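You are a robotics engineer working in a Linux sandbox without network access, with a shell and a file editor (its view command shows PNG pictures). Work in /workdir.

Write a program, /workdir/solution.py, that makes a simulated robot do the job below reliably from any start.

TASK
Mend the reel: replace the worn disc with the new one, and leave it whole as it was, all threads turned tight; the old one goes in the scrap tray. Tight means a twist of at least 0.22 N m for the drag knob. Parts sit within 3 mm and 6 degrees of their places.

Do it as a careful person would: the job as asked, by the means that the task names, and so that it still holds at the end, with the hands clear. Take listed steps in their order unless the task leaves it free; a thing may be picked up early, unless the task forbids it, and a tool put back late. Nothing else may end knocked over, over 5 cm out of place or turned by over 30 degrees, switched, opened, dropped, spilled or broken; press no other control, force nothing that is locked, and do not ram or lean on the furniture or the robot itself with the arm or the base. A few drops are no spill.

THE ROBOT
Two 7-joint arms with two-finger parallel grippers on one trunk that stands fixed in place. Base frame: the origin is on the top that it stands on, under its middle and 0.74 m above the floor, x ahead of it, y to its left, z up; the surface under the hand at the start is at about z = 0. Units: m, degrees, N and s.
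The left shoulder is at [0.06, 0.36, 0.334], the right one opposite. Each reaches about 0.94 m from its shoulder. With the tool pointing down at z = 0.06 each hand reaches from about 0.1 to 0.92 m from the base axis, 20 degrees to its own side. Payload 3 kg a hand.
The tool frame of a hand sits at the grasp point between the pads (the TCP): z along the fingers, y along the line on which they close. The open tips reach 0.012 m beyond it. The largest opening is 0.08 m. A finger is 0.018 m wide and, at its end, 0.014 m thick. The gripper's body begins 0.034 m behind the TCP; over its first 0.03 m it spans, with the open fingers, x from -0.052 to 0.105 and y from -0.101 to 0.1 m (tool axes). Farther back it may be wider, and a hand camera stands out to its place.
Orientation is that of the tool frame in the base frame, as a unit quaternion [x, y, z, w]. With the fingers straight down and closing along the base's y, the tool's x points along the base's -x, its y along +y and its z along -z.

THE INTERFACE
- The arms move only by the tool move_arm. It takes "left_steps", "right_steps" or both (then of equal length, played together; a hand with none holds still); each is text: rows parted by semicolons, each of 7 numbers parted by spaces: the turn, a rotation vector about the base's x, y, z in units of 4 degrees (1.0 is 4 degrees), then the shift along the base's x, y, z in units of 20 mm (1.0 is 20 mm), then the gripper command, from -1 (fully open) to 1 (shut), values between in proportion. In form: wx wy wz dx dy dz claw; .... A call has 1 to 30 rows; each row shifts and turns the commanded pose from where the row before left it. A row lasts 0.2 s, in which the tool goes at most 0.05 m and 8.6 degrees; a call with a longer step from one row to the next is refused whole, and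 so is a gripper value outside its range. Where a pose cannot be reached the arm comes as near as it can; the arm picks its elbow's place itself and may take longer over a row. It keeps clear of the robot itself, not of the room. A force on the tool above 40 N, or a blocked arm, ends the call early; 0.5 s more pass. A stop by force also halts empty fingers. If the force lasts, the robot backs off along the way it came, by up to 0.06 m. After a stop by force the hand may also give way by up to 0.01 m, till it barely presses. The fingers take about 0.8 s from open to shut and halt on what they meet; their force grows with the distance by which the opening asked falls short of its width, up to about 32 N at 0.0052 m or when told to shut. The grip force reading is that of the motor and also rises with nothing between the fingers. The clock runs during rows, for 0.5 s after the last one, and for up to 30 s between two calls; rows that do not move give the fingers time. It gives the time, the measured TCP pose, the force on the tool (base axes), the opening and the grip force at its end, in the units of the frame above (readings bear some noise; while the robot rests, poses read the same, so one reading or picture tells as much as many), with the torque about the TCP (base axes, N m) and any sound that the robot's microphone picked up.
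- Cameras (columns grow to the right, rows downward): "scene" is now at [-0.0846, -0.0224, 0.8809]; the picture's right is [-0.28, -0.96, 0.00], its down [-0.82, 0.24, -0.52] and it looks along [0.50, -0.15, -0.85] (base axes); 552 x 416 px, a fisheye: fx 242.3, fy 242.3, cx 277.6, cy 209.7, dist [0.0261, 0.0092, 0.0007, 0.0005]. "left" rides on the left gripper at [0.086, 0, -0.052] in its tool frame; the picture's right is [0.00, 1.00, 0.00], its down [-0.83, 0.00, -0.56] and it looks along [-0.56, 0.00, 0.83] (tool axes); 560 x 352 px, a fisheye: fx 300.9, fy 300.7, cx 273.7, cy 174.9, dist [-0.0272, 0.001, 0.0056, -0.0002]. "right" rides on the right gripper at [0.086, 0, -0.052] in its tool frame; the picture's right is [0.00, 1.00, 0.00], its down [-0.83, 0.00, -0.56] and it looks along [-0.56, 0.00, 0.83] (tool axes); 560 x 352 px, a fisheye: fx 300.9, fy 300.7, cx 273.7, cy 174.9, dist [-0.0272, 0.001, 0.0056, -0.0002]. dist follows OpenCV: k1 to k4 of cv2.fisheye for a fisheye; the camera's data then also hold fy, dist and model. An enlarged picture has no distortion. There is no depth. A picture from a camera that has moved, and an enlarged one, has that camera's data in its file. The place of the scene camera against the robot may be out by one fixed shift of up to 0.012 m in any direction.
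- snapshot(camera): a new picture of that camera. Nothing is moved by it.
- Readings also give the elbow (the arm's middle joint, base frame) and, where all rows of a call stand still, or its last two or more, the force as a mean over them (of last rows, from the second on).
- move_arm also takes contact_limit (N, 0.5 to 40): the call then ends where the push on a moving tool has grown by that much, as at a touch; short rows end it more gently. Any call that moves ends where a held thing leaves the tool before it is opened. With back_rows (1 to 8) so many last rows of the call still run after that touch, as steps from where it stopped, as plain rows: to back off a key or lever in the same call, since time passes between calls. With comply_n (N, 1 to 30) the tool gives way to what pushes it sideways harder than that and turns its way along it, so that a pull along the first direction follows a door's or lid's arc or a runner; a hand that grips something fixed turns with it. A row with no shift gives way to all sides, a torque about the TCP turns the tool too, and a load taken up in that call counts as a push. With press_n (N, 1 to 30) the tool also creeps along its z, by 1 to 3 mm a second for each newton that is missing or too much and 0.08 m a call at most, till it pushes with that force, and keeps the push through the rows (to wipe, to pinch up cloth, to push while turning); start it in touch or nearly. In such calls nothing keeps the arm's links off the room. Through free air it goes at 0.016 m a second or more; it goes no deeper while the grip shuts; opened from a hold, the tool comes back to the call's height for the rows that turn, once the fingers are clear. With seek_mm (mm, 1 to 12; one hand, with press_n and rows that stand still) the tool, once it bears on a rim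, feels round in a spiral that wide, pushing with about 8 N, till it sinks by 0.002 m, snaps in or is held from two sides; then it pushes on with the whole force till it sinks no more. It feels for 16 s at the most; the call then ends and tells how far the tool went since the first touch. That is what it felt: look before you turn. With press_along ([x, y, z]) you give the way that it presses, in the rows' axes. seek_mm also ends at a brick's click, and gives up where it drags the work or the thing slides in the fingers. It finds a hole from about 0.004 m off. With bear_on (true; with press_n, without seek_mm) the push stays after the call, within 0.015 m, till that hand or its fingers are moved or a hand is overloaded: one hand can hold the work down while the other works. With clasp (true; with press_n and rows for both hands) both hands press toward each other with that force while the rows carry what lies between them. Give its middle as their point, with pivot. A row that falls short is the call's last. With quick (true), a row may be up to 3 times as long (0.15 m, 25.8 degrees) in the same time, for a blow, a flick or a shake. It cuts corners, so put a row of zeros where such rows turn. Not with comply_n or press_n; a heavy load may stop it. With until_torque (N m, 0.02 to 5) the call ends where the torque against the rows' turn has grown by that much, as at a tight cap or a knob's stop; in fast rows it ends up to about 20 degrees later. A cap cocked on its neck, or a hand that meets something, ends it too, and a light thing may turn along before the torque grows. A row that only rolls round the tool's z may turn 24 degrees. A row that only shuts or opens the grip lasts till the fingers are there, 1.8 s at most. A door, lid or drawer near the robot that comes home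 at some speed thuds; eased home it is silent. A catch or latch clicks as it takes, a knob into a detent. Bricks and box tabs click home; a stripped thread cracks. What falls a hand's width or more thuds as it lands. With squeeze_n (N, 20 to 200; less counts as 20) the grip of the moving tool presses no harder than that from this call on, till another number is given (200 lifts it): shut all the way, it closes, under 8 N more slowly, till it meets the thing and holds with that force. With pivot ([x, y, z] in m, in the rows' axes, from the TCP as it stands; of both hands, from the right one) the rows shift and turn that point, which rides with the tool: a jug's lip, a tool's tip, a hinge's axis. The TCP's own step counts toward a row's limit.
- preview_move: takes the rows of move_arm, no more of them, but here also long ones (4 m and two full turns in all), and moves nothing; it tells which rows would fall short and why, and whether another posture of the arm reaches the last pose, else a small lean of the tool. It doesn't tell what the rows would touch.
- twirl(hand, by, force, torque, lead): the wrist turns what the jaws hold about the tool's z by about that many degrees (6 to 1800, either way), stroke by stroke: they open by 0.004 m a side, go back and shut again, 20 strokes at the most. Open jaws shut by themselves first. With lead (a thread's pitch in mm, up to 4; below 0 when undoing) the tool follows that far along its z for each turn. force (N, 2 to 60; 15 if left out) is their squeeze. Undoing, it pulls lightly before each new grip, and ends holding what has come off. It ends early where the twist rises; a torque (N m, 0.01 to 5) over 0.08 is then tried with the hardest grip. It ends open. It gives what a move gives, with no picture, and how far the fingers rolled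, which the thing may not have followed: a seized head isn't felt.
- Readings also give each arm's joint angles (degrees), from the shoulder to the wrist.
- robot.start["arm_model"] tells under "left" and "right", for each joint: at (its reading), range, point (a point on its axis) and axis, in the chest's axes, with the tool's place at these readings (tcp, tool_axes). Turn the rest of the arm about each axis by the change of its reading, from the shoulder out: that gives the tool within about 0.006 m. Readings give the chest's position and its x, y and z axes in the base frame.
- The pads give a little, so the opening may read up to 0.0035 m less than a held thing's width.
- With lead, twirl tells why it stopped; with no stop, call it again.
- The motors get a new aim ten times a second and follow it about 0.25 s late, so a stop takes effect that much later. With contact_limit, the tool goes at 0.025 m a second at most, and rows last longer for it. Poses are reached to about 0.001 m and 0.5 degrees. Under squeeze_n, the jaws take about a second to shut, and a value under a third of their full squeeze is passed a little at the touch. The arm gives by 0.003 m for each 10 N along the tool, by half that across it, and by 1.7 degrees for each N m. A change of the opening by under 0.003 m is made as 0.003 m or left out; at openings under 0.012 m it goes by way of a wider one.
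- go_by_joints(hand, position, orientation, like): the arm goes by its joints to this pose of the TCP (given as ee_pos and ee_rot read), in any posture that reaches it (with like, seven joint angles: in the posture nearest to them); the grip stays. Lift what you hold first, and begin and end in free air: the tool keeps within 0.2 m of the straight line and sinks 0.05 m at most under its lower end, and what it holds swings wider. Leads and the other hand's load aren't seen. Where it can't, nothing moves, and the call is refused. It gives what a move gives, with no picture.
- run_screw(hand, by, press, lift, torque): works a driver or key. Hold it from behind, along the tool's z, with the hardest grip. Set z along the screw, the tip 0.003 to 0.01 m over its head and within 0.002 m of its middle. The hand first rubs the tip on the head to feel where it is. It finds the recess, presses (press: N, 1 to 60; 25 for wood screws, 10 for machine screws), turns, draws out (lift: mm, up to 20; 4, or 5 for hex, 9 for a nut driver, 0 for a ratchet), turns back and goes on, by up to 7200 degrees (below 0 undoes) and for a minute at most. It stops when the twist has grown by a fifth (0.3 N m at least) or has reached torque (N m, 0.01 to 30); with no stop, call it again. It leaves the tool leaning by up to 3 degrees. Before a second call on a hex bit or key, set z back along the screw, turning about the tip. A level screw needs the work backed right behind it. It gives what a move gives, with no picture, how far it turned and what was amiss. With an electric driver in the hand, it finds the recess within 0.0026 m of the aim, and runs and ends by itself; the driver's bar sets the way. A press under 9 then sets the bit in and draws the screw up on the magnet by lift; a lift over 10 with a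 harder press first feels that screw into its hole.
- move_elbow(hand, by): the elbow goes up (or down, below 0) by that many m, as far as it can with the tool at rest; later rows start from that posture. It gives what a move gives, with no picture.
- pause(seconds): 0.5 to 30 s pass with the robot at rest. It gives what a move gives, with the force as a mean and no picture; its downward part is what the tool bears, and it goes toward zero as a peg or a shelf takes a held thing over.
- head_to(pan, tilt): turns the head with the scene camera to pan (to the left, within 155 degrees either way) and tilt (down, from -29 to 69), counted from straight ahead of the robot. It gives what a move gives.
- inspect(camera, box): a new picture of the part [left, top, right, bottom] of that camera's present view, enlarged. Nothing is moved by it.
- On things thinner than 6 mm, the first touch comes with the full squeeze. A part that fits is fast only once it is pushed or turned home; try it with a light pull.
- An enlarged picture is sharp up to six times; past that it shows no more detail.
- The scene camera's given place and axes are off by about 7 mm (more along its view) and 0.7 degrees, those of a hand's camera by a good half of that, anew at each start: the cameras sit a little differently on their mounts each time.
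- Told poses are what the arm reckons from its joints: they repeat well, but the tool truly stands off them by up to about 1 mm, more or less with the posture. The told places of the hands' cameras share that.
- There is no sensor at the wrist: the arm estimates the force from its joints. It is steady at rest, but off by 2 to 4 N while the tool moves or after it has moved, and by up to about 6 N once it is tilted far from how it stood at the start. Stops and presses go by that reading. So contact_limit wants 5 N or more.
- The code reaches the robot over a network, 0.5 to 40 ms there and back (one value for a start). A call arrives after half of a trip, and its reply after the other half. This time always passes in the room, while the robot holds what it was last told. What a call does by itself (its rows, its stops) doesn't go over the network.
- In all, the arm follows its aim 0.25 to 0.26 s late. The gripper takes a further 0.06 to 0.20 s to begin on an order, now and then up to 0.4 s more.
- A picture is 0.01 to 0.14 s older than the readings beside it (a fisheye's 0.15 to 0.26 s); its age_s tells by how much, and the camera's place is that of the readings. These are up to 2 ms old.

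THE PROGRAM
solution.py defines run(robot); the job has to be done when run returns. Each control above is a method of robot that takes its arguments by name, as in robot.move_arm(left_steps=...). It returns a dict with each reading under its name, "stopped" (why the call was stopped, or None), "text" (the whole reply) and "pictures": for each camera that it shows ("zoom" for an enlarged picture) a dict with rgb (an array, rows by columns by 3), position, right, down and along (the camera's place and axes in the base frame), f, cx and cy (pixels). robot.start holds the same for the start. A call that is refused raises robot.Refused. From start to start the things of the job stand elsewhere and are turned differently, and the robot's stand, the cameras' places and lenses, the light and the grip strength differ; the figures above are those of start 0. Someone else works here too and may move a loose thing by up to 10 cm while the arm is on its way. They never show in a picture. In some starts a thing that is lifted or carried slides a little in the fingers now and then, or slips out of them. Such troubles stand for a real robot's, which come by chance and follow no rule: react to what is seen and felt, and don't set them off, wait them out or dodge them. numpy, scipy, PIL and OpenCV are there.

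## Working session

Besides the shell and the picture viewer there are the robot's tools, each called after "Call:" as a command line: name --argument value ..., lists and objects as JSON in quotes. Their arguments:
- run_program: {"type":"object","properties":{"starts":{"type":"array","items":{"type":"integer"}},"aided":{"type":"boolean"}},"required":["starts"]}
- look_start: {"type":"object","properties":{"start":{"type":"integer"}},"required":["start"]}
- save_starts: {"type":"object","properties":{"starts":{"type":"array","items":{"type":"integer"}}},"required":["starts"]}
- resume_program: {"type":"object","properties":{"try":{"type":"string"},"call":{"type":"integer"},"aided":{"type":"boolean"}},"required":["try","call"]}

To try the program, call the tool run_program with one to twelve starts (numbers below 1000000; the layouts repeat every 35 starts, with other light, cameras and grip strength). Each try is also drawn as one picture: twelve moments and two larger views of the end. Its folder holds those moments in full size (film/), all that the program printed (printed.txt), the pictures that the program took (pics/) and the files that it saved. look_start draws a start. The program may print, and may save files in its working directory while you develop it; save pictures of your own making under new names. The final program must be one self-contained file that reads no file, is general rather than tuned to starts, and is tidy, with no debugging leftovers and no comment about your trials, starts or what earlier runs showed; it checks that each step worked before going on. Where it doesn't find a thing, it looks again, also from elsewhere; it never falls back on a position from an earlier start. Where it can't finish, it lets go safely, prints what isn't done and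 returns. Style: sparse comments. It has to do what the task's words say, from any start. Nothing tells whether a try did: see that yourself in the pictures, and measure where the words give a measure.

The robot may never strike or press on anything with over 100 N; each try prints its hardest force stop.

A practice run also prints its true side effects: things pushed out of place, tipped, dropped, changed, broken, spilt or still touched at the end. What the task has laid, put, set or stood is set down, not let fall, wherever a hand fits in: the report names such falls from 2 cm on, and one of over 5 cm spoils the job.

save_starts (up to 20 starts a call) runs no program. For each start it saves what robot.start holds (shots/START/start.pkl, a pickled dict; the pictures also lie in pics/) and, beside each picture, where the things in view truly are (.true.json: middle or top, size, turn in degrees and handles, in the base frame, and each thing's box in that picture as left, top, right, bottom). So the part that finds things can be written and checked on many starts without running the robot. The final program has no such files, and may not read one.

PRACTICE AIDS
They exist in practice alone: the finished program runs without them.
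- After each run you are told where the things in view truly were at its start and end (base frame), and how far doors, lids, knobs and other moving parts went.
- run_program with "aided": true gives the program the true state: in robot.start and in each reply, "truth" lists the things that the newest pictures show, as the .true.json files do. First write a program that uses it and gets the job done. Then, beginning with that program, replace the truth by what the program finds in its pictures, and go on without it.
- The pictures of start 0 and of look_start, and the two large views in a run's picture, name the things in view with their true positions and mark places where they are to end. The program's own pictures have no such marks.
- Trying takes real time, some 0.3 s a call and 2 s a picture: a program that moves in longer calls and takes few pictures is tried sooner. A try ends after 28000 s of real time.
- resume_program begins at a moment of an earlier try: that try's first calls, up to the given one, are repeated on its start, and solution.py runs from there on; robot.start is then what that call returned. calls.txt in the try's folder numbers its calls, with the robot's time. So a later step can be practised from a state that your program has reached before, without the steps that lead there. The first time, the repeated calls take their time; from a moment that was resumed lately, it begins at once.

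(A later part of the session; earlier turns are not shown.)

```bash
cd /workdir && ls && cat build.sh && cat drop.py && wc -l src/*.py
```

```text
aided.py
build.sh
dev.py
drop.py
ed.py
fake.py
ft.sh
layouts.json
lg.sh
mont.py
old
pics
pk.py
probe.py
probe2.py
runs
shots
sl.py
solution.py
src
start0
sv.py
t_acc.py
t_bench.py
t_cal.py
t_col.py
t_dbg.py
t_eff.py
t_fing.py
t_fing2.py
t_fp.py
t_fp2.py
t_kin.py
t_leaf.py
t_p2.py
t_p3.py
t_replay.py
t_rz.py
t_scene.py
t_self.py
t_shape.py
t_tray.py
t_v0.py
tmp
tq.sh
vlib.py
xlib.py
#!/bin/sh
# ./build.sh [dev files...]  ; no args = final build
cd /workdir && cat src/head.py src/things.py src/see.py src/kin.py src/arm.py src/plan.py src/job.py "$@" > solution.py && python3 -c "import solution"

# emulated slips near edges
_rnd=None; _dropped=Counter()
def _raw(s,name,k):
    global _rnd
    _rnd=_rnd or np.random.default_rng(int(abs(s.start['pictures']['scene']['position'][0])*1e6))
    h='right' if 'right_steps' in k else 'left'; arm=s.job and getattr(s.job,h)
    if name=='move_arm' and len(k)==1 and arm.hold and _dropped[arm.hold.part]<1 and _rnd.random()<0.6:
        rows=k[h+'_steps'].split(';'); P=arm.aim+0.02*np.cumsum([[float(v) for v in r.split()[3:6]] for r in rows],0)
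        d=apart(P.T,s.job.bench.reel); ok=np.flatnonzero((d>0.012)&(d<0.085+arm.hold.part.radius)&(np.r_[1,np.abs(np.diff(d))]>1e-3))
        if len(ok):
            i=_rnd.choice(ok); part=arm.hold.part; _dropped[part]+=1
            s.r.move_arm(**{h+'_steps':';'.join(rows[:i+1])}); c=1-2*(part.width+0.012)/0.08
            s.r.move_arm(**{h+'_steps':f'0 0 0 0 0 0 {c:.3f};0 0 0 0 0 0 {c:.3f}'})
            r=s.r.move_arm(**{h+'_steps':'0 0 0 0 0 0 1;0 0 0 0 0 0 1;0 0 0 0 0 0 1'}); r['stopped']='emulated slip'
            t=[t for t in r.get('truth') or [] if t['name']==NAMES[part]]
            print(f'DROP r{1000*d[i]:.0f}',*[f"-> r{1000*apart(x['centre'],s.job.bench.reel):.0f} z{1000*x['centre'][2]:.0f} t{x.get('tilt')}" for x in t],end=' ')
            return r
    return getattr(s.r,name)(**k)
Log.raw=_raw
  183 src/arm.py
  146 src/head.py
  432 src/job.py
   87 src/kin.py
  232 src/plan.py
  126 src/see.py
   89 src/things.py
 1295 total
```

```bash
cd /workdir && cat src/job.py
```

```text
# The job

AHEAD_OF_ROBOT = np.array([0.25, -0.05, 15, 0, 0, 0])
HOVER = 0.048
STROKE = 4 * KNOB.flats
SURELY_TIGHT = 0.4  # N m; 0.22 is asked for


def lookouts(place, height):
    """Goals from which a hand's camera sees the place."""
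    return [[[*local([*place[:2], yaw], share * height), height, yaw, 0]]
            for yaw in range(0, 360, 30) for share in (0.2, 0.4)]


class Job:
    def __init__(self, robot):
        self.robot, self.readings = robot, dict(robot.start)
        self.left, self.right = self.arms = [Arm(robot, name, self.readings) for name in ("left", "right")]
        self.bench = Bench(self.arms)
        self.places = self.bench.places
        self.head, self.yaws, self.tight = None, {}, False
        self.unsure, self.lost, self.tries = False, set(), Counter()

    # Looking

    def sight(self, camera, thing, near, reach=0.12):
        """The likeliest place of the thing round a place, and its likeness. A part may also hang high or lie askew."""
        view = camera.look(foot(near), reach + np.abs(thing.edges[:, :2]).max())
        place, likeness = view.seek(thing, near, reach, self.bench.ground)
        guesses = [(place, likeness, 0)]
        if thing in PARTS and (likeness < LIKENESS or not self.bench.on_spindle(place)):
            guesses.append((*view.match(thing, place[None], [0.004, 0.004, 6, 0.004, 12, 12]), -0.12))
            if apart(near, self.bench.reel) < reach:
                step, spread = [0.0004, 0.0004, 8 * (thing.period > 0), 0.002, 0, 0], [0, 0, thing.period / 2, 0.04, 0, 0]
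                spindle = lattice([*self.bench.reel[:2], near[2], 0.068, 0, 0], spread, step)
                guesses.append((*view.match(thing, spindle, step), 0.03))
        scores = [likeness + odds + 0.08 * (np.linalg.norm(foot(p - near)) < 0.004) for p, likeness, odds in guesses]
        place = guesses[np.argmax(scores)][0]
        place[3] = max(place[3], NEW.seat * self.bench.on_spindle(place))
        return place, max(scores)

    def locate(self, camera, thing, near):
        """Looks for the thing round a place and notes where it is; tells whether it was seen."""
        place, likeness = self.sight(camera, thing, near)
        seen = likeness > LIKENESS * (0.8 if camera.arm and camera.arm.hold else 1)
        if seen:
            self.places[thing] = place
        return seen

    def find(self, arm, thing):
        """The place of a thing that should be under the hand."""
        arm.camera.calibrate()
        if not any(self.locate(camera, thing, self.places[thing]) for camera in (arm.camera, self.head)):
            self.lost.add(thing)
            raise Mishap(f"the {thing.name} is not where it was")
        return self.places[thing]

    def search(self, thing, near, reach=0.12):
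        """Looks all over the bench, nearest first: from the head, then from the hands."""
        def spots(step):
            return sorted(self.bench.grid(step), key=lambda spot: apart(spot, near))

        hints = []
        for spot in [self.sight(self.head, thing, near, reach)[0], *spots(0.2)]:
            place, likeness = self.sight(self.head, thing, spot)
            if likeness > LIKENESS + 0.15 * (thing in PARTS):
                self.places[thing] = place
                return
            hints.append((place, likeness))
        for spot in [max(hints, key=lambda hint: hint[1])[0], near, *spots(0.14)]:
            for arm in self.arms:
                with suppress(OutOfReach):
                    if self.bench.rank(arm, lookouts(spot, 0.15), 0.08, 0, self.bench.blocks()):
                        self.make_way(arm)
                    self.bench.reach(arm, lookouts(spot, 0.15), 0.08)
                    arm.open(0.08)
                    if self.locate(arm.camera, thing, spot):
                        return
                    break
        raise Trouble(f"the {thing.name} is nowhere to be seen")

    def read_yaws(self):
        """Notes how the parts on the spindle are turned."""
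        view = self.head.look(foot(self.seat(CRANK)), 0.1)
        for part in self.bench.stack:
            place, likeness = view.seek(part, self.places[part], 0.012)
            if likeness > 0.7 * LIKENESS:
                self.places[part][2] = place[2]

    def survey(self):
        self.make_way()
        for pan in (-15, -40, 10):
            self.readings.update(self.robot.head_to(pan=pan, tilt=69))
            self.head = Camera(self.robot, "scene", self.robot.snapshot(camera="scene")["pictures"]["scene"])
            view = self.head.look(foot(AHEAD_OF_ROBOT), 0.52)
            reel, likeness = view.seek(REEL, AHEAD_OF_ROBOT, 0.3)
            reel, likeness = self.head.look(foot(reel), 0.15).match(REEL, reel[None], [0.004, 0.004, 1, 0.008, 0, 0])
            if likeness > 0.8 * LIKENESS:
                break
        else:
            raise Trouble("the reel is nowhere to be seen")
        self.head.position[2] -= reel[3]
        self.places[REEL] = reel * [1, 1, 1, 0, 0, 0]
        self.yaws = dict.fromkeys(PARTS, reel[2] + 90)
        self.places.update({part: self.seat(part) for part in PARTS if part is not NEW})
        self.read_yaws()
        self.yaws.update({part: self.places[part][2] for part in self.bench.stack})
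        for thing in (LEAFLET, TRAY):
            self.search(thing, self.bench.reel, 0.4)
        self.left.open(KNOB.width + 0.014)
        self.centre_on_reel(self.left, lookouts(self.bench.reel, LEAFLET_TOP + 0.04), 0.06)
        both_sides = [[[*self.bench.reel[:2], 0.16, yaw + turn, 0] for turn in (0, way)]
                      for yaw in range(0, 360, 30) for way in (-180, 180)]
        self.centre_on_reel(self.left, both_sides, 0.02)
        self.make_way()
        self.search(NEW, self.bench.reel, 0.4)

    def centre_on_reel(self, arm, goals, reach):
        """Finds the spindle from the poses of a goal, and shifts all that the head has seen to match."""
        for _ in range(3):
            found = []
            goal = self.bench.reach(arm, goals, 0.06, self.bench.random.random(len(goals)) / 5)
            arm.camera.calibrate()
            for pose in goal:
                arm.swing(pose, pose[3] - goal[0, 3])
                view = arm.camera.look(foot(self.seat(CRANK)), SPOOL.radius + reach)
                found.append(view.seek(SPOOL, self.places[SPOOL], reach))
            if min(likeness for _, likeness in found) > 0.8 * LIKENESS:
                shift = np.mean([place[:2] for place, _ in found], 0) - self.bench.reel[:2]
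                for place in [self.head.position, *self.places.values()]:
                    place[:2] += shift
                return
        raise Trouble("the hand's camera doesn't find the spool")

    def take_stock(self):
        self.make_way()
        for thing in (LEAFLET, TRAY, *PARTS):
            if thing in self.lost:
                self.search(thing, self.places[thing])
                self.lost.remove(thing)
            elif thing not in self.bench.stack:
                self.locate(self.head, thing, self.places[thing])
        self.read_yaws()
        self.unsure = False

    def seat(self, part):
        return np.r_[self.bench.reel[:2], self.yaws[part], part.seat, 0, 0]

    def seated(self, part):
        error = self.places[part] - self.seat(part)
        yaw_counts = part is CRANK or (part is SPOOL and part is self.bench.stack[-1])
        turned_off = yaw_counts and abs(wrap(error[2], part.period)) > 4.5 and self.tries[self.fit, part] < 4
        return abs(error[3]) < 0.0025 and not turned_off and (part is not KNOB or self.tight)

    def scrapped(self):
        if WORN not in self.places or TRAY not in self.places:
            return False
        inside = placed([block(0, 0, 0, TRAY_HALF - WORN.radius)], self.places[TRAY])[0]
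        return flat_gap(self.places[WORN], inside) < 0.002 and self.places[WORN][3] < 0.012

    # Handling

    def make_way(self, worker=None):
        """Takes the arms to rest, all but the one that is to work."""
        for arm in self.arms:
            if arm is not worker and np.linalg.norm(arm.aim - REST[arm.name]) > 0.02:
                self.bench.reach(arm, [[[*REST[arm.name], yaw, 0]] for yaw in (150, 180, 210)], 0.08)

    def withdraw(self):
        for arm in self.arms:
            if not arm.hold and arm.claw > 0.9:
                arm.open(arm.read("opening") + 0.012)
            height = self.bench.headroom(arm)
            if height > arm.aim[2]:
                arm.lift(height)

    def descent(self, hold, place, yaw):
        """The poses over a place and at it."""
        pose = hold.pose(place, yaw)
        by_reel = apart(place, self.bench.reel) < 0.09
        return [raised(pose, SPINDLE_TIP + 0.022 - place[3] if by_reel else HOVER), pose]

    def grasping(self, part, anyhow):
        """Goals, opening, costs and obstacles for gripping a part: as it is held for fitting, or anyhow."""
        place, threaded = self.places[part], part in self.bench.stack
        yaws, opening = place[2] + np.arange(0, 360, part.flats or 15), part.width + 0.014
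        if threaded and part.lean:
            yaws, opening = self.bench.reel[2] + np.array([90, -90]), part.width + 0.005
        leans, skews = ([0, 20, 35, 50, -25], [0, -20, 20]) if anyhow and not threaded else ([part.lean], [0])
        grips = list(product(yaws, leans, skews))
        goals = [self.descent(Hold.planned(part, lean), place, yaw + skew) for yaw, lean, skew in grips]
        if threaded and part is KNOB:
            goals = [[*goal, turned(goal[1], STROKE)] for goal in goals]
        return goals, opening, np.abs(grips) @ [0, 0.01, 0.02], self.bench.around(place)

    def pick(self, arm, part, anyhow):
        self.make_way(arm)
        for _ in range(4):
            expected, threaded, grasping = self.places[part], part in self.bench.stack, self.grasping(part, anyhow)
            arm.open(grasping[1])
            hover = self.bench.reach(arm, *grasping)[0]
            place = self.find(arm, part)
            turn = wrap(place[2] - expected[2], part.flats) if part.flats else 0
            if np.linalg.norm(foot(place - expected)) < 0.006 and abs(turn) < 8:
                break
        else:
            raise Mishap(f"the {part.name} doesn't keep its place")
        hold = Hold.planned(part, hover[4])
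        pose = hold.pose(place, hover[3] + turn)
        if threaded and part is KNOB:
            pose[:2] = self.bench.reel[:2]
        hold.droop = part.radius * np.radians(np.linalg.norm(place[4:]))
        arm.lower(pose)
        if arm.height > pose[2] + 0.004 + hold.droop:
            raise Mishap(f"the fingers don't get down round the {part.name}")
        hold.ahead = local([0, 0, -pose[3]], *(place[:2] - arm.read("ee_pos")[:2]))[0]
        hold.twist = place[2] - pose[3]
        if threaded and part is KNOB:
            self.unscrew(arm, pose)
        else:
            arm.grip(part)
        arm.hold = hold
        del self.places[part]
        if not arm.lift(hover[2]):
            raise Mishap(f"the {part.name} catches on something")

    def take(self, part, arms=None):
        """Picks the part up, in the way that it is fitted if that can be done, or else in any way."""
        for arm, anyhow in product(arms or self.arms, (False, True)):
            with suppress(OutOfReach):
                self.pick(arm, part, anyhow)
                return arm
        if part not in self.bench.stack:
            self.lost.add(part)
        raise OutOfReach(f"no hand gets at the {part.name}")

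    def release(self, arm, hover):
        part = arm.hold.part
        self.places[part] = arm.hold.place(arm.pose)
        arm.open(part.width + (0.005 if part.lean else 0.009))
        if not arm.lift(hover[2]):
            raise Mishap("the hand catches on something")
        self.find(arm, part)

    def parking(self, hold):
        """Goals, opening and costs for setting a part down on the bench."""
        spots, costs = self.bench.free_spots(hold.part)
        return [self.descent(hold, spot, spot[2] - hold.twist) for spot in spots], hold.part.width + 0.016, costs

    def reserve_room(self):
        for part in (SPOOL, CRANK):
            hold = Hold.planned(part, 0)
            for goal, *_ in self.bench.rank(self.left, *self.parking(hold), self.bench.blocks())[:1]:
                self.bench.reserved[part] = hold.place(goal[1])

    def park(self, arm):
        self.bench.reserved.pop(arm.hold.part, None)
        for last in (False, False, True):
            hover, pose = self.bench.reach(arm, *self.parking(arm.hold))
            if arm.set_down(pose[2]) < SLIDE + arm.hold.droop or last:
                return self.release(arm, hover)
            self.bench.shunned.append(block(*pose[:2], 0, radius=0.03))
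            arm.lift(hover[2])

    def clear(self, part):
        """Picks up a part that lies on something else, or first what is in the way of that."""
        try:
            self.take(part)
        except OutOfReach:
            if not self.bench.stack or apart(self.places[part], self.bench.reel) > 0.12:
                raise
            self.take(self.bench.stack[-1])

    def scrapping(self, hold):
        """Goals, opening, costs and obstacles for laying a part in the tray."""
        tray = self.places[TRAY] + [0, 0, 0, TRAY_FLOOR, 0, 0]
        spots = lattice([0, 0, 0], [0.015, 0.008, 170], [0.015, 0.008, 10])
        goals = [self.descent(hold, np.r_[local(tray, x, y), tray[2:]], tray[2] + yaw) for x, y, yaw in spots]
        return goals, hold.part.width + 0.007, 5 * np.hypot(*spots.T[:2]), self.bench.around(tray)

    def scrap(self, part):
        arm = self.take(part, self.arms[::-1] if self.tries[self.scrap, part] % 2 else self.arms)
        for _ in range(4):
            tray = self.places[TRAY]
            hover, pose = self.bench.reach(arm, *self.scrapping(arm.hold))
            if apart(self.find(arm, TRAY), tray) < 0.003:
                break
        if arm.set_down(pose[2]) > SLIDE + arm.hold.droop:
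            raise Mishap(f"the {part.name} doesn't get down into the tray")
        self.release(arm, hover)
        self.find(arm, TRAY)

    def fit(self, part):
        arm, seat = self.take(part), self.seat(part)
        hold = arm.hold
        if arm is not self.left or hold.lean != part.lean or abs(wrap(hold.twist, part.flats or 1)) > 5:
            return self.park(arm)
        turns = np.arange(0, 360, 180 if part.lean else part.period or 30)
        yaw = self.bench.reel[2] + 90 if part.lean else seat[2] - hold.twist
        goals = [self.descent(hold, seat, yaw + turn) for turn in turns]
        if part is KNOB:
            goals = [[*goal, turned(goal[1], -STROKE)] for goal in goals]
        costs = 0.5 * (turns > 0) * (part in (SPOOL, CRANK))
        hover, pose = self.bench.reach(arm, goals, part.width + 0.006, costs, self.bench.around(seat))[:2]
        arm.lower(raised(hover, -0.01))
        height = pose[2] + THREAD * (part is KNOB)
        if arm.set_down(height) > SLIDE and (not arm.press(seek_mm=4) or arm.set_down(height) > SLIDE):
            raise Mishap(f"the {part.name} doesn't go down the spindle")
        if part is KNOB:
            self.screw_on(arm, np.r_[seat[:2], pose[2:]])
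            arm.lift(hover[2])
            self.find(arm, KNOB)
            self.unsure = True
        else:
            self.release(arm, hover)

    # The drag knob

    def unscrew(self, arm, pose):
        self.tight = False
        for stroke in range(1, 16):
            arm.grip(KNOB)
            arm.roll(STROKE, 24)
            if arm.tug() and arm.lift(SPINDLE_TIP + 0.005 + KNOB.grip):
                return
            arm.open(KNOB.width + 0.014)
            arm.swing(raised(pose, min(stroke * PITCH * STROKE / 360, THREAD)), -STROKE)
        raise Mishap("the drag knob doesn't come off")

    def screw_on(self, arm, pose):
        arm.move(raised(pose, arm.height - 0.001 - pose[2]))
        arm.roll(KNOB.flats - STROKE, 16, press_n=5, press_along=[0, 0, -1])
        if arm.tug():
            raise Mishap("the drag knob hasn't caught the thread")
        self.places[KNOB] = self.seat(KNOB)
        arm.open(KNOB.width + 0.014)
        for stroke in range(1, 16):
            arm.swing(raised(pose, max(THREAD - stroke * PITCH * STROKE / 360, 0)), STROKE)
            arm.grip(KNOB, 25)
            self.tight = self.tighten(arm, pose[3] - STROKE)
            arm.open(KNOB.width + 0.014)
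            if self.tight:
                return
        raise Mishap("the drag knob doesn't get tight")

    def tighten(self, arm, end):
        """Turns the knob till the tool's yaw is end, or till it is tight; tells whether it is.

        One reading of the twist is too rough, so each stop is checked in small steps. At a still higher twist the
        lobes pry the jaws apart, which keeps the thread from stripping.
        """
        openings, twists = [arm.read("opening")], []
        for most, options in ([(STROKE, {"until_torque": 0.3})] + [(3, {})] * 10) * 7:
            rest = (arm.pose[3] - end + 30) % 360 - 30
            if rest < 1:
                break
            arm.roll(-min(rest, most), 12, **options)
            twists = [] if options else [*twists[-5:], arm.read("ft_torque")[2]]
            openings.append(arm.read("opening"))
            if sum(twists) / 6 > SURELY_TIGHT or openings[-1] > min(openings) + 0.0005:
                return True
        return False

    # The order of work

    def next_step(self):
        """What is to be done next, and to what, going by where things are; None once all is done."""
        stack = self.bench.stack
        for part in PARTS:
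            place = self.places[part]
            astray = part not in stack and (place[3] > 0.006 or place[4:].any())
            if astray and not (part is WORN and self.scrapped()) and self.tries[self.clear, part] < 4:
                return self.clear, part
        if stack != BUILD[:len(stack)] or not all(self.seated(part) for part in stack):
            return self.scrap if stack[-1] is WORN else self.take, stack[-1]
        if not self.scrapped() and (self.tries[self.scrap, WORN] < 4 or stack == BUILD):
            return self.scrap, WORN
        return (self.fit, BUILD[len(stack)]) if stack != BUILD else None

    def work(self):
        self.survey()
        self.reserve_room()
        for _ in range(15):
            try:
                self.withdraw()
                while True:
                    for arm in self.arms:
                        if arm.hold:
                            self.park(arm)
                    if self.unsure:
                        self.take_stock()
                    step = self.next_step()
                    if not step:
                        return self.make_way()
                    self.tries[step] += 1
                    if self.tries[step] > 7:
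                        raise Trouble(f"the {step[1].name} doesn't get where it should")
                    step[0](step[1])
            except (Mishap, self.robot.Refused) as mishap:
                self.note(mishap)
        raise Trouble("too much has gone wrong")

    def note(self, mishap):
        print(f"Setback: {mishap}.")
        self.unsure = True
        if isinstance(mishap, Dropped):
            self.places[mishap.part] = mishap.place * [1, 1, 1, 0, 0, 0]
            self.lost.add(mishap.part)

    def give_up(self, reason):
        for arm in self.arms:
            with suppress(Mishap, self.robot.Refused):
                if arm.hold:
                    hover = arm.pose
                    arm.set_down(arm.hold.part.grip)
                    self.release(arm, hover)
        with suppress(Mishap, self.robot.Refused):
            self.withdraw()
            self.make_way()
        stack = self.bench.stack
        undone = [f"fitting the {part.name}" for part in BUILD if part not in stack or not self.seated(part)]
        undone += ["scrapping the worn disc"] * (not self.scrapped())
        print(f"Stopped, as {reason}. Not done: {', '.join(undone) or 'the last look'}.")


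def run(robot):
    job = Job(robot)
    try:
        job.work()
        print("The new disc is in, the drag knob is tight and the worn disc lies in the scrap tray.")
    except (Trouble, Mishap, robot.Refused) as reason:
        job.give_up(reason)
```

```bash
cd /workdir && cat src/head.py src/things.py src/see.py
```

```text
"""Replace the worn drag disc of the reel: strip the spindle, swap the discs, build the reel up again.

A pose of a tool is (x, y, z, yaw, lean); a place of a thing is (x, y, yaw, z, tilt about x, tilt about y).
Units are metres and degrees, but radians for joints.
"""
from collections import Counter
from contextlib import suppress
from dataclasses import dataclass, replace
from itertools import product

import cv2
import numpy as np
from scipy.spatial.transform import Rotation


class Trouble(Exception):
    """The job can't go on."""


class Mishap(Exception):
    """A step went wrong and can be tried again."""


class OutOfReach(Mishap):
    pass


class Dropped(Mishap):
    def __init__(self, part, place):
        super().__init__(f"the {part.name} left the fingers")
        self.part, self.place = part, place


# Geometry

def wrap(angle, period=360):
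    return (angle + period / 2) % period - period / 2


def apart(a, b):
    return np.hypot(a[0] - b[0], a[1] - b[1])


def local(place, x, y=0.0):
    """A point given in the frame of a place."""
    c, s = np.cos(np.radians(place[2])), np.sin(np.radians(place[2]))
    return np.array([place[0] + c * x - s * y, place[1] + s * x + c * y])


def foot(places):
    return places[..., [0, 1, 3]]


def raised(pose, height):
    return np.asarray(pose, float) + [0, 0, height, 0, 0]


def turned(pose, angle):
    return np.asarray(pose, float) + [0, 0, 0, angle, 0]


def rotation(vectors):
    v = np.asarray(vectors, float)
    return Rotation.from_rotvec(v.reshape(-1, 3)).as_matrix().reshape(v.shape + (3,))


def frames(places):
    angles = np.radians(places[..., [4, 5, 2]])
    return rotation(angles * [1, 1, 0]) @ rotation(angles * [0, 0, 1])


def attitude(yaw, lean):
    """Tool axes. Yaw is the heading of the tool's x; lean raises the camera's side."""
    yaw, lean = np.radians(yaw), np.radians(lean)
    c, s, cl, sl = np.cos(yaw), np.sin(yaw), np.cos(lean), np.sin(lean)
    x = np.stack([c * cl, s * cl, sl + 0 * c], -1)
    z = np.stack([c * sl, s * sl, -cl + 0 * c], -1)
    return np.stack([x, np.cross(z, x), z], -1)


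def legs(path, count):
    """The paths with each leg cut into count steps."""
    steps = np.linspace(path[..., :-1, :], path[..., 1:, :], count + 1, axis=-2)[..., 1:, :]
    return np.concatenate([path[..., :1, :], steps.reshape(path.shape[:-2] + (-1, 5))], -2)


def lattice(place, reach, step):
    axes = [p + s * np.arange(-round(r / s), round(r / s) + 1) if r else [p] for p, r, s in zip(place, reach, step)]
    return np.stack(np.meshgrid(*axes), -1).reshape(-1, len(axes))


def block(x, y, top, half=(0, 0), radius=0, yaw=0):
    """An obstacle that stands on the bench: a rectangle with rounded corners."""
    return [x, y, top, *half, radius, yaw]


def placed(blocks, place):
    return [block(*local(place, *b[:2]), b[2] + place[3], b[3:5], b[5], b[6] + place[2]) for b in blocks]


def flat_gap(points, obstacle):
    x, y, _, half_x, half_y, radius, yaw = np.float32(obstacle)
    dx, dy, c, s = points[..., 0] - x, points[..., 1] - y, np.cos(np.radians(yaw)), np.sin(np.radians(yaw))
    u = np.maximum(np.abs(dx * c + dy * s) - half_x, 0)
    v = np.maximum(np.abs(dy * c - dx * s) - half_y, 0)
    return np.sqrt(u * u + v * v) - radius


def gap_to_blocks(balls, blocks):
    square = np.ones_like(balls[..., 0])
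    for b in blocks:
        square = np.minimum(square, np.maximum(flat_gap(balls, b), 0) ** 2 + np.maximum(balls[..., 2] - b[2], 0) ** 2)
    return (np.sqrt(square) - balls[..., 3]).min(-1)


def gap_between(balls, others):
    a, b = balls[..., :3], np.swapaxes(others[..., :3], -1, -2)
    square = (a * a).sum(-1, keepdims=True) + (b * b).sum(-2, keepdims=True) - 2 * a @ b
    return (np.sqrt(np.abs(square)) - balls[..., 3:] - others[..., None, :, 3]).min((-1, -2))


def carried(balls, tcp, tool):
    centres = tcp[..., None, :] + balls[:, :3] @ np.swapaxes(tool, -1, -2)
    return np.concatenate([centres, np.broadcast_to(balls[:, 3:], centres[..., :1].shape)], -1).astype(np.float32)


def ring(radius, z, count, x=0.0, y=0.0):
    """Edge samples (point and direction) of a level circle."""
    c, s = np.cos(np.arange(count) * 2 * np.pi / count), np.sin(np.arange(count) * 2 * np.pi / count)
    return np.c_[x + radius * c, y + radius * s, z + 0 * c, -s, c, 0 * c]


def line(a, b, count):
    along = np.subtract(b, a)
    return np.c_[np.linspace(a, b, 2 * count + 1)[1::2], np.tile(along / np.linalg.norm(along), (count, 1))]


def repeated(count, *edges):
    turns = rotation(np.outer(np.arange(count), [0, 0, 2 * np.pi / count]))
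    return (np.concatenate(edges).reshape(-1, 3) @ turns).reshape(-1, 6)


def mirrored(*edges):
    return np.concatenate([e * [1, side, 1, 1, side, 1] for e in edges for side in (1, -1)])


# The things of the job, each in its own frame

@dataclass(eq=False)
class Thing:
    name: str
    solids: list
    edges: np.ndarray
    period: float  # the turn after which it looks the same; 0 if it is round
    patch: np.ndarray
    warmth: tuple  # the range of log(red / blue) over the patch


@dataclass(eq=False)
class Part(Thing):
    seat: float  # the height of its foot on the reel
    radius: float
    grip: float  # the height of the TCP over its foot
    width: float  # the opening that holds it
    flats: float = 0  # the turn from one pair of faces to the next; 0 if any yaw will do
    lean: float = 0


WARM, GREY, BLUE = (0.27, 9), (-0.6, 0.3), (-9, -0.25)
SPINDLE_TIP, CRANK_ARM = 0.107, 0.05
PITCH, THREAD = 0.001, 0.006
TRAY_HALF, TRAY_FLOOR = np.array([0.065, 0.05]), 0.004
LEAFLET_TOP = 0.265

KNOB = Part(
    "drag knob", seat=0.098, radius=0.022, grip=0.0205, width=0.040, flats=60,
    solids=[block(0, 0, 0.023, radius=0.022)],
    edges=np.r_[ring(0.0106, 0.0225, 24),
                repeated(6, mirrored(line((0.0125, 0.0036, 0.02), (0.02, 0.0036, 0.02), 3)),
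                         line((0.0207, -0.002, 0.0195), (0.0207, 0.002, 0.0195), 2))],
    period=60, patch=ring(0.008, 0.022, 6), warmth=GREY)
COLLAR = Part(
    "brass collar", seat=0.087, radius=0.0105, grip=0.014, width=0.0203,
    solids=[block(0, 0, 0.011, radius=0.0105)],
    edges=np.r_[ring(0.01, 0.011, 24), ring(0.0059, 0.011, 16), ring(0.0105, 0.001, 12)],
    period=0, patch=np.r_[ring(0.008, 0.011, 3), ring(0.008, 0.003, 6), ring(0, 0.009, 1)], warmth=WARM)
CRANK = Part(
    "crank", seat=0.078, radius=0.0125, grip=0.0138, width=0.0243, flats=180,
    solids=[block(0, 0, 0.009, radius=0.0125), block(0, 0, 0.006, (CRANK_ARM, 0), 0.007),
            *(block(x, 0, 0.026, radius=0.009) for x in (-CRANK_ARM, CRANK_ARM))],
    edges=np.r_[ring(0.0056, 0.009, 10), ring(0.0128, 0.009, 16),
                repeated(2, mirrored(line((0.015, 0.0064, 0.0052), (0.04, 0.0064, 0.0052), 4)),
                         ring(0.0082, 0.023, 10, CRANK_ARM), ring(0.005, 0.0265, 6, CRANK_ARM))],
    period=180, patch=line((-0.04, 0, 0.006), (0.04, 0, 0.006), 8), warmth=GREY)
SPOOL = Part(
    "spool", seat=0.038, radius=0.051, grip=0.0395, width=0.0321,
    solids=[block(0, 0, 0.026, radius=0.051), block(0, 0, 0.04, radius=0.017)],
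    edges=np.r_[repeated(10, ring(0.006, 0.0267, 5, 0.034)), ring(0.0508, 0.026, 24), ring(0.0168, 0.0397, 16),
                ring(0.006, 0.0397, 8)],
    period=36, patch=ring(0.013, 0.04, 6), warmth=GREY)
WORN = Part(
    "worn disc", seat=0.028, radius=0.027, grip=0.0165, width=0.053, lean=35,
    solids=[block(0, 0, 0.01, radius=0.027)],
    edges=np.r_[ring(0.0266, 0.01, 32), ring(0.0123, 0.01, 20), ring(0.0102, 0.01, 12), ring(0.0058, 0.009, 12)],
    period=0, patch=ring(0.019, 0.01, 6), warmth=GREY)
NEW = replace(WORN, name="new disc", warmth=WARM)
BUILD = [NEW, SPOOL, CRANK, COLLAR, KNOB]
PARTS = [WORN, *BUILD]

RAILINGS = [block(0.5, 0, 0.18, (0.1, 1)), block(0, -0.69, 0.18, (1, 0.1))]
REEL = Thing(
    "reel",
    solids=[block(0, 0, 0.02, (0.075, 0.085)), block(0, 0, 0.028, radius=0.057), block(0, 0, SPINDLE_TIP, radius=0.005),
            block(0.066, 0, 0.056, (0.009, 0.04)), block(-0.057, 0, 0.062, (0, 0.016), 0.003), *RAILINGS],
    edges=np.r_[ring(0.0508, 0.064, 30),
                repeated(2, line((0.075, -0.08, 0.019), (0.075, 0.08, 0.019), 10),
                         line((-0.07, 0.085, 0.019), (0.07, 0.085, 0.019), 10),
                         mirrored(ring(0.0048, 0.021, 6, 0.0625, 0.0725)))],
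    period=180, patch=ring(0.045, 0.064, 6), warmth=GREY)
TRAY = Thing(
    "scrap tray",
    solids=[block(0, 0, TRAY_FLOOR, TRAY_HALF), *(block(x, 0, 0.022, (0, 0.048), 0.002) for x in (-0.063, 0.063)),
            *(block(0, y, 0.022, (0.063, 0), 0.002) for y in (-0.048, 0.048))],
    edges=repeated(2, line((0.065, -0.042, 0.021), (0.065, 0.042, 0.021), 14),
                   line((-0.057, 0.05, 0.021), (0.057, 0.05, 0.021), 18)),
    period=180, patch=mirrored(line((-0.06, 0.038, 0.015), (0.06, 0.038, 0.015), 4)), warmth=BLUE)
LEAFLET = Thing(
    "leaflet",
    solids=[block(0.0965 + 0.0077 * i, 0, LEAFLET_TOP * (i + 1) / 10, (0.0965 - 0.0077 * i, 0.215)) for i in range(10)],
    edges=np.r_[line((0, -0.21, 0.003), (0, 0.21, 0.003), 30),
                line((0.154, -0.21, LEAFLET_TOP), (0.154, 0.21, LEAFLET_TOP), 20),
                mirrored(line((0, 0.21, 0), (0.154, 0.21, LEAFLET_TOP), 20))],
    period=90, patch=line((0.05, -0.2, 0.1), (0.05, 0.2, 0.1), 8), warmth=GREY)


# Seeing

LIKENESS = 0.45
FINGERTIP = np.r_[line((8.8, 2, 9.1), (8.8, 13, 9.1), 7), line((8.8, 2, -5.8), (8.8, 8, -5.8), 4),
                  line((-8.8, 1, -5.6), (-8.8, 7, -5.6), 4), line((8, 8.3, -5.5), (-8, 8.3, -5.5), 6),
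                  line((8.8, 9.3, 9), (8.8, 9.3, -5), 8), line((8.8, 14.2, 9), (8.8, 14.2, -5), 6)]
FINGERTIP[:, :3] /= 1000


def sample(image, at, outside=0):
    return cv2.remap(image, np.float32(at.real), np.float32(at.imag), cv2.INTER_LINEAR, borderValue=outside)


def batches(places):
    return np.array_split(places, len(places) // 4000 + 1)


class View:
    """An enlarged picture. Pixel positions and directions are complex numbers."""

    def __init__(self, picture, position, axes):
        self.picture, self.position, self.axes = picture, position, axes
        colour = np.log(cv2.GaussianBlur(np.float32(picture["rgb"]), (0, 0), 0.7) + 20)
        across, down = (cv2.Sobel(colour, -1, *order, scale=1 / 8) for order in ((1, 0), (0, 1)))
        self.tensor = np.stack([across ** 2 - down ** 2, 2 * across * down, across ** 2 + down ** 2], 2).sum(3)
        self.warmth = colour[..., 0] - colour[..., 2]

    def pixel(self, place):
        """The size of a pixel at that place."""
        return np.linalg.norm(foot(place) - self.position) / self.picture["f"]

    def project(self, points, places):
        turn, shift = np.float32(self.axes.T @ frames(places)), np.float32((foot(places) - self.position) @ self.axes)
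        x, y, z = np.moveaxis(np.tensordot(turn, np.float32(points).T, 1) + shift[..., None], -2, 0)
        scale = self.picture["f"] / np.maximum(z, 0.001)
        return (self.picture["cx"] + x * scale) + 1j * (self.picture["cy"] + y * scale)

    def has_colour(self, thing, places):
        warmth = np.concatenate([sample(self.warmth, self.project(thing.patch[:, :3], some), np.nan)
                                 for some in batches(places)])
        return (np.nansum(warmth - thing.warmth[0], 1) > 0) & (np.nansum(warmth - thing.warmth[1], 1) < 0)

    def likeness(self, thing, places, blur):
        """How well the thing's edges, at each of the places, run along edges of the picture: 1 at best, 0 by chance."""
        blur = max(blur / self.pixel(places.mean(0)), 0.6)
        tensor = cv2.GaussianBlur(self.tensor, (0, 0), blur) * np.float32(1 + blur)
        found = tensor[..., :2] / (tensor[..., 2:] + 0.04 * np.sqrt(tensor[..., 2:]) + 1e-4)
        points, along = np.split(thing.edges, 2, 1)
        scores = np.zeros(len(places))
        for some in batches(np.flatnonzero(self.has_colour(thing, places))):
            if len(some):
                at, ahead = np.split(self.project(np.r_[points, points + 0.001 * along], places[some]), 2, 1)
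                expected = -((ahead - at) / (np.abs(ahead - at) + 1e-6)) ** 2
                expected -= expected.mean(1, keepdims=True)
                scores[some] = (sample(found, at).view(np.complex64)[..., 0] * expected.conj()).real.mean(1)
        return scores

    def match(self, thing, places, step):
        """The best match near the given places, which lie a step apart, and its likeness."""
        step, random = np.array(step, float), np.random.default_rng(0)
        pace, seeds = foot(step).max(), []
        places = places[np.argsort(-self.likeness(thing, places, pace / 2))[:3000]]
        while len(seeds) < 32 and len(places):
            seeds.append(places[0])
            places = places[(np.abs(places - places[0]) > 1.5 * step + 1e-6).any(1)]
        seeds = np.array(seeds)
        for size in np.geomspace(0.6, min(0.3 * self.pixel(seeds[0]) / pace, 0.2), 14):
            trials = seeds[:, None] + size * step * np.r_[np.zeros((1, 6)), random.normal(size=(79, 6))]
            scores = self.likeness(thing, trials.reshape(-1, 6), 0.7 * size * pace).reshape(-1, 80)
            order = np.argsort(-scores.max(1))[:max(len(seeds) * 4 // 5, 4)]
            seeds = trials[order, scores.argmax(1)[order]]
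        return seeds[0], scores.max()

    def seek(self, thing, near, reach, ground=None):
        """The best match of the upright thing within reach of a place."""
        pace = max(np.linalg.norm(thing.edges[:, :2], axis=1).mean() / 10, 0.002)
        step = [pace, pace, 8 * (thing.period > 0), 0, 0, 0]
        places = lattice(near * [1, 1, 1, 1, 0, 0], [reach, reach, thing.period / 2, 0, 0, 0], step)
        places = ground(thing, places) if ground else places
        place, likeness = self.match(thing, places, step) if len(places) else (near.copy(), 0)
        place[2] = near[2] + wrap(place[2] - near[2], thing.period or 360)
        return place, likeness


class Camera:
    """A camera, with its position and axes on what carries it: an arm's tool, or else the base."""

    def __init__(self, robot, name, picture, arm=None):
        self.robot, self.name, self.lens, self.arm = robot, name, picture, arm
        origin, frame = self.carrier()
        self.position = (picture["position"] - origin) @ frame
        self.axes = frame.T @ np.array([picture[key] for key in ("right", "down", "along")]).T
        self.calibrated = False

    def carrier(self):
        return (self.arm.read("ee_pos"), self.arm.tool) if self.arm else (np.zeros(3), np.eye(3))

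    def look(self, point, radius):
        origin, frame = self.carrier()
        position, axes = origin + frame @ self.position, frame @ self.axes
        ray, size = (point - position) @ axes, np.array(self.lens["rgb"].shape[1::-1])
        aside = np.linalg.norm(ray[:2]) + 1e-9
        middle = [self.lens["cx"], self.lens["cy"]] + self.lens["f"] * np.arctan2(aside, ray[2]) * ray[:2] / aside
        half = np.clip(self.lens["f"] * np.arctan2(radius, np.linalg.norm(ray)), 46, size.min() / 2)
        middle = np.clip(middle, half, size - half)
        box = [int(round(v)) for v in np.r_[middle - half, middle + half]]
        return View(self.robot.inspect(camera=self.name, box=box)["pictures"]["zoom"], position, axes)

    def calibrate(self):
        """Finds, once, where a hand's camera sits from where it sees the fingers."""
        if self.calibrated:
            return
        before, step, shifts = self.arm.read("opening"), np.array([1, 1, 0, 1, 0, 0]) * 0.0015, []
        for opening in (0.032, 0.044, before):
            self.arm.open(opening)
            tcp, tool = self.carrier()
            tips = mirrored(FINGERTIP + [0, self.arm.read("opening") / 2, 0, 0, 0, 0]).reshape(-1, 3) @ tool.T
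            fingers = Thing("fingers", [], tips.reshape(-1, 6), 0, tips[:1], (-9, 9))
            near = lattice([*tcp[:2], 0, tcp[2], 0, 0], 10 * step, step)
            place, likeness = self.look(tcp, 0.055).match(fingers, near, step)
            if likeness > LIKENESS:
                shifts.append((foot(place) - tcp) @ tool)
        if shifts:
            self.position, self.calibrated = self.position - np.median(shifts, 0), True
```

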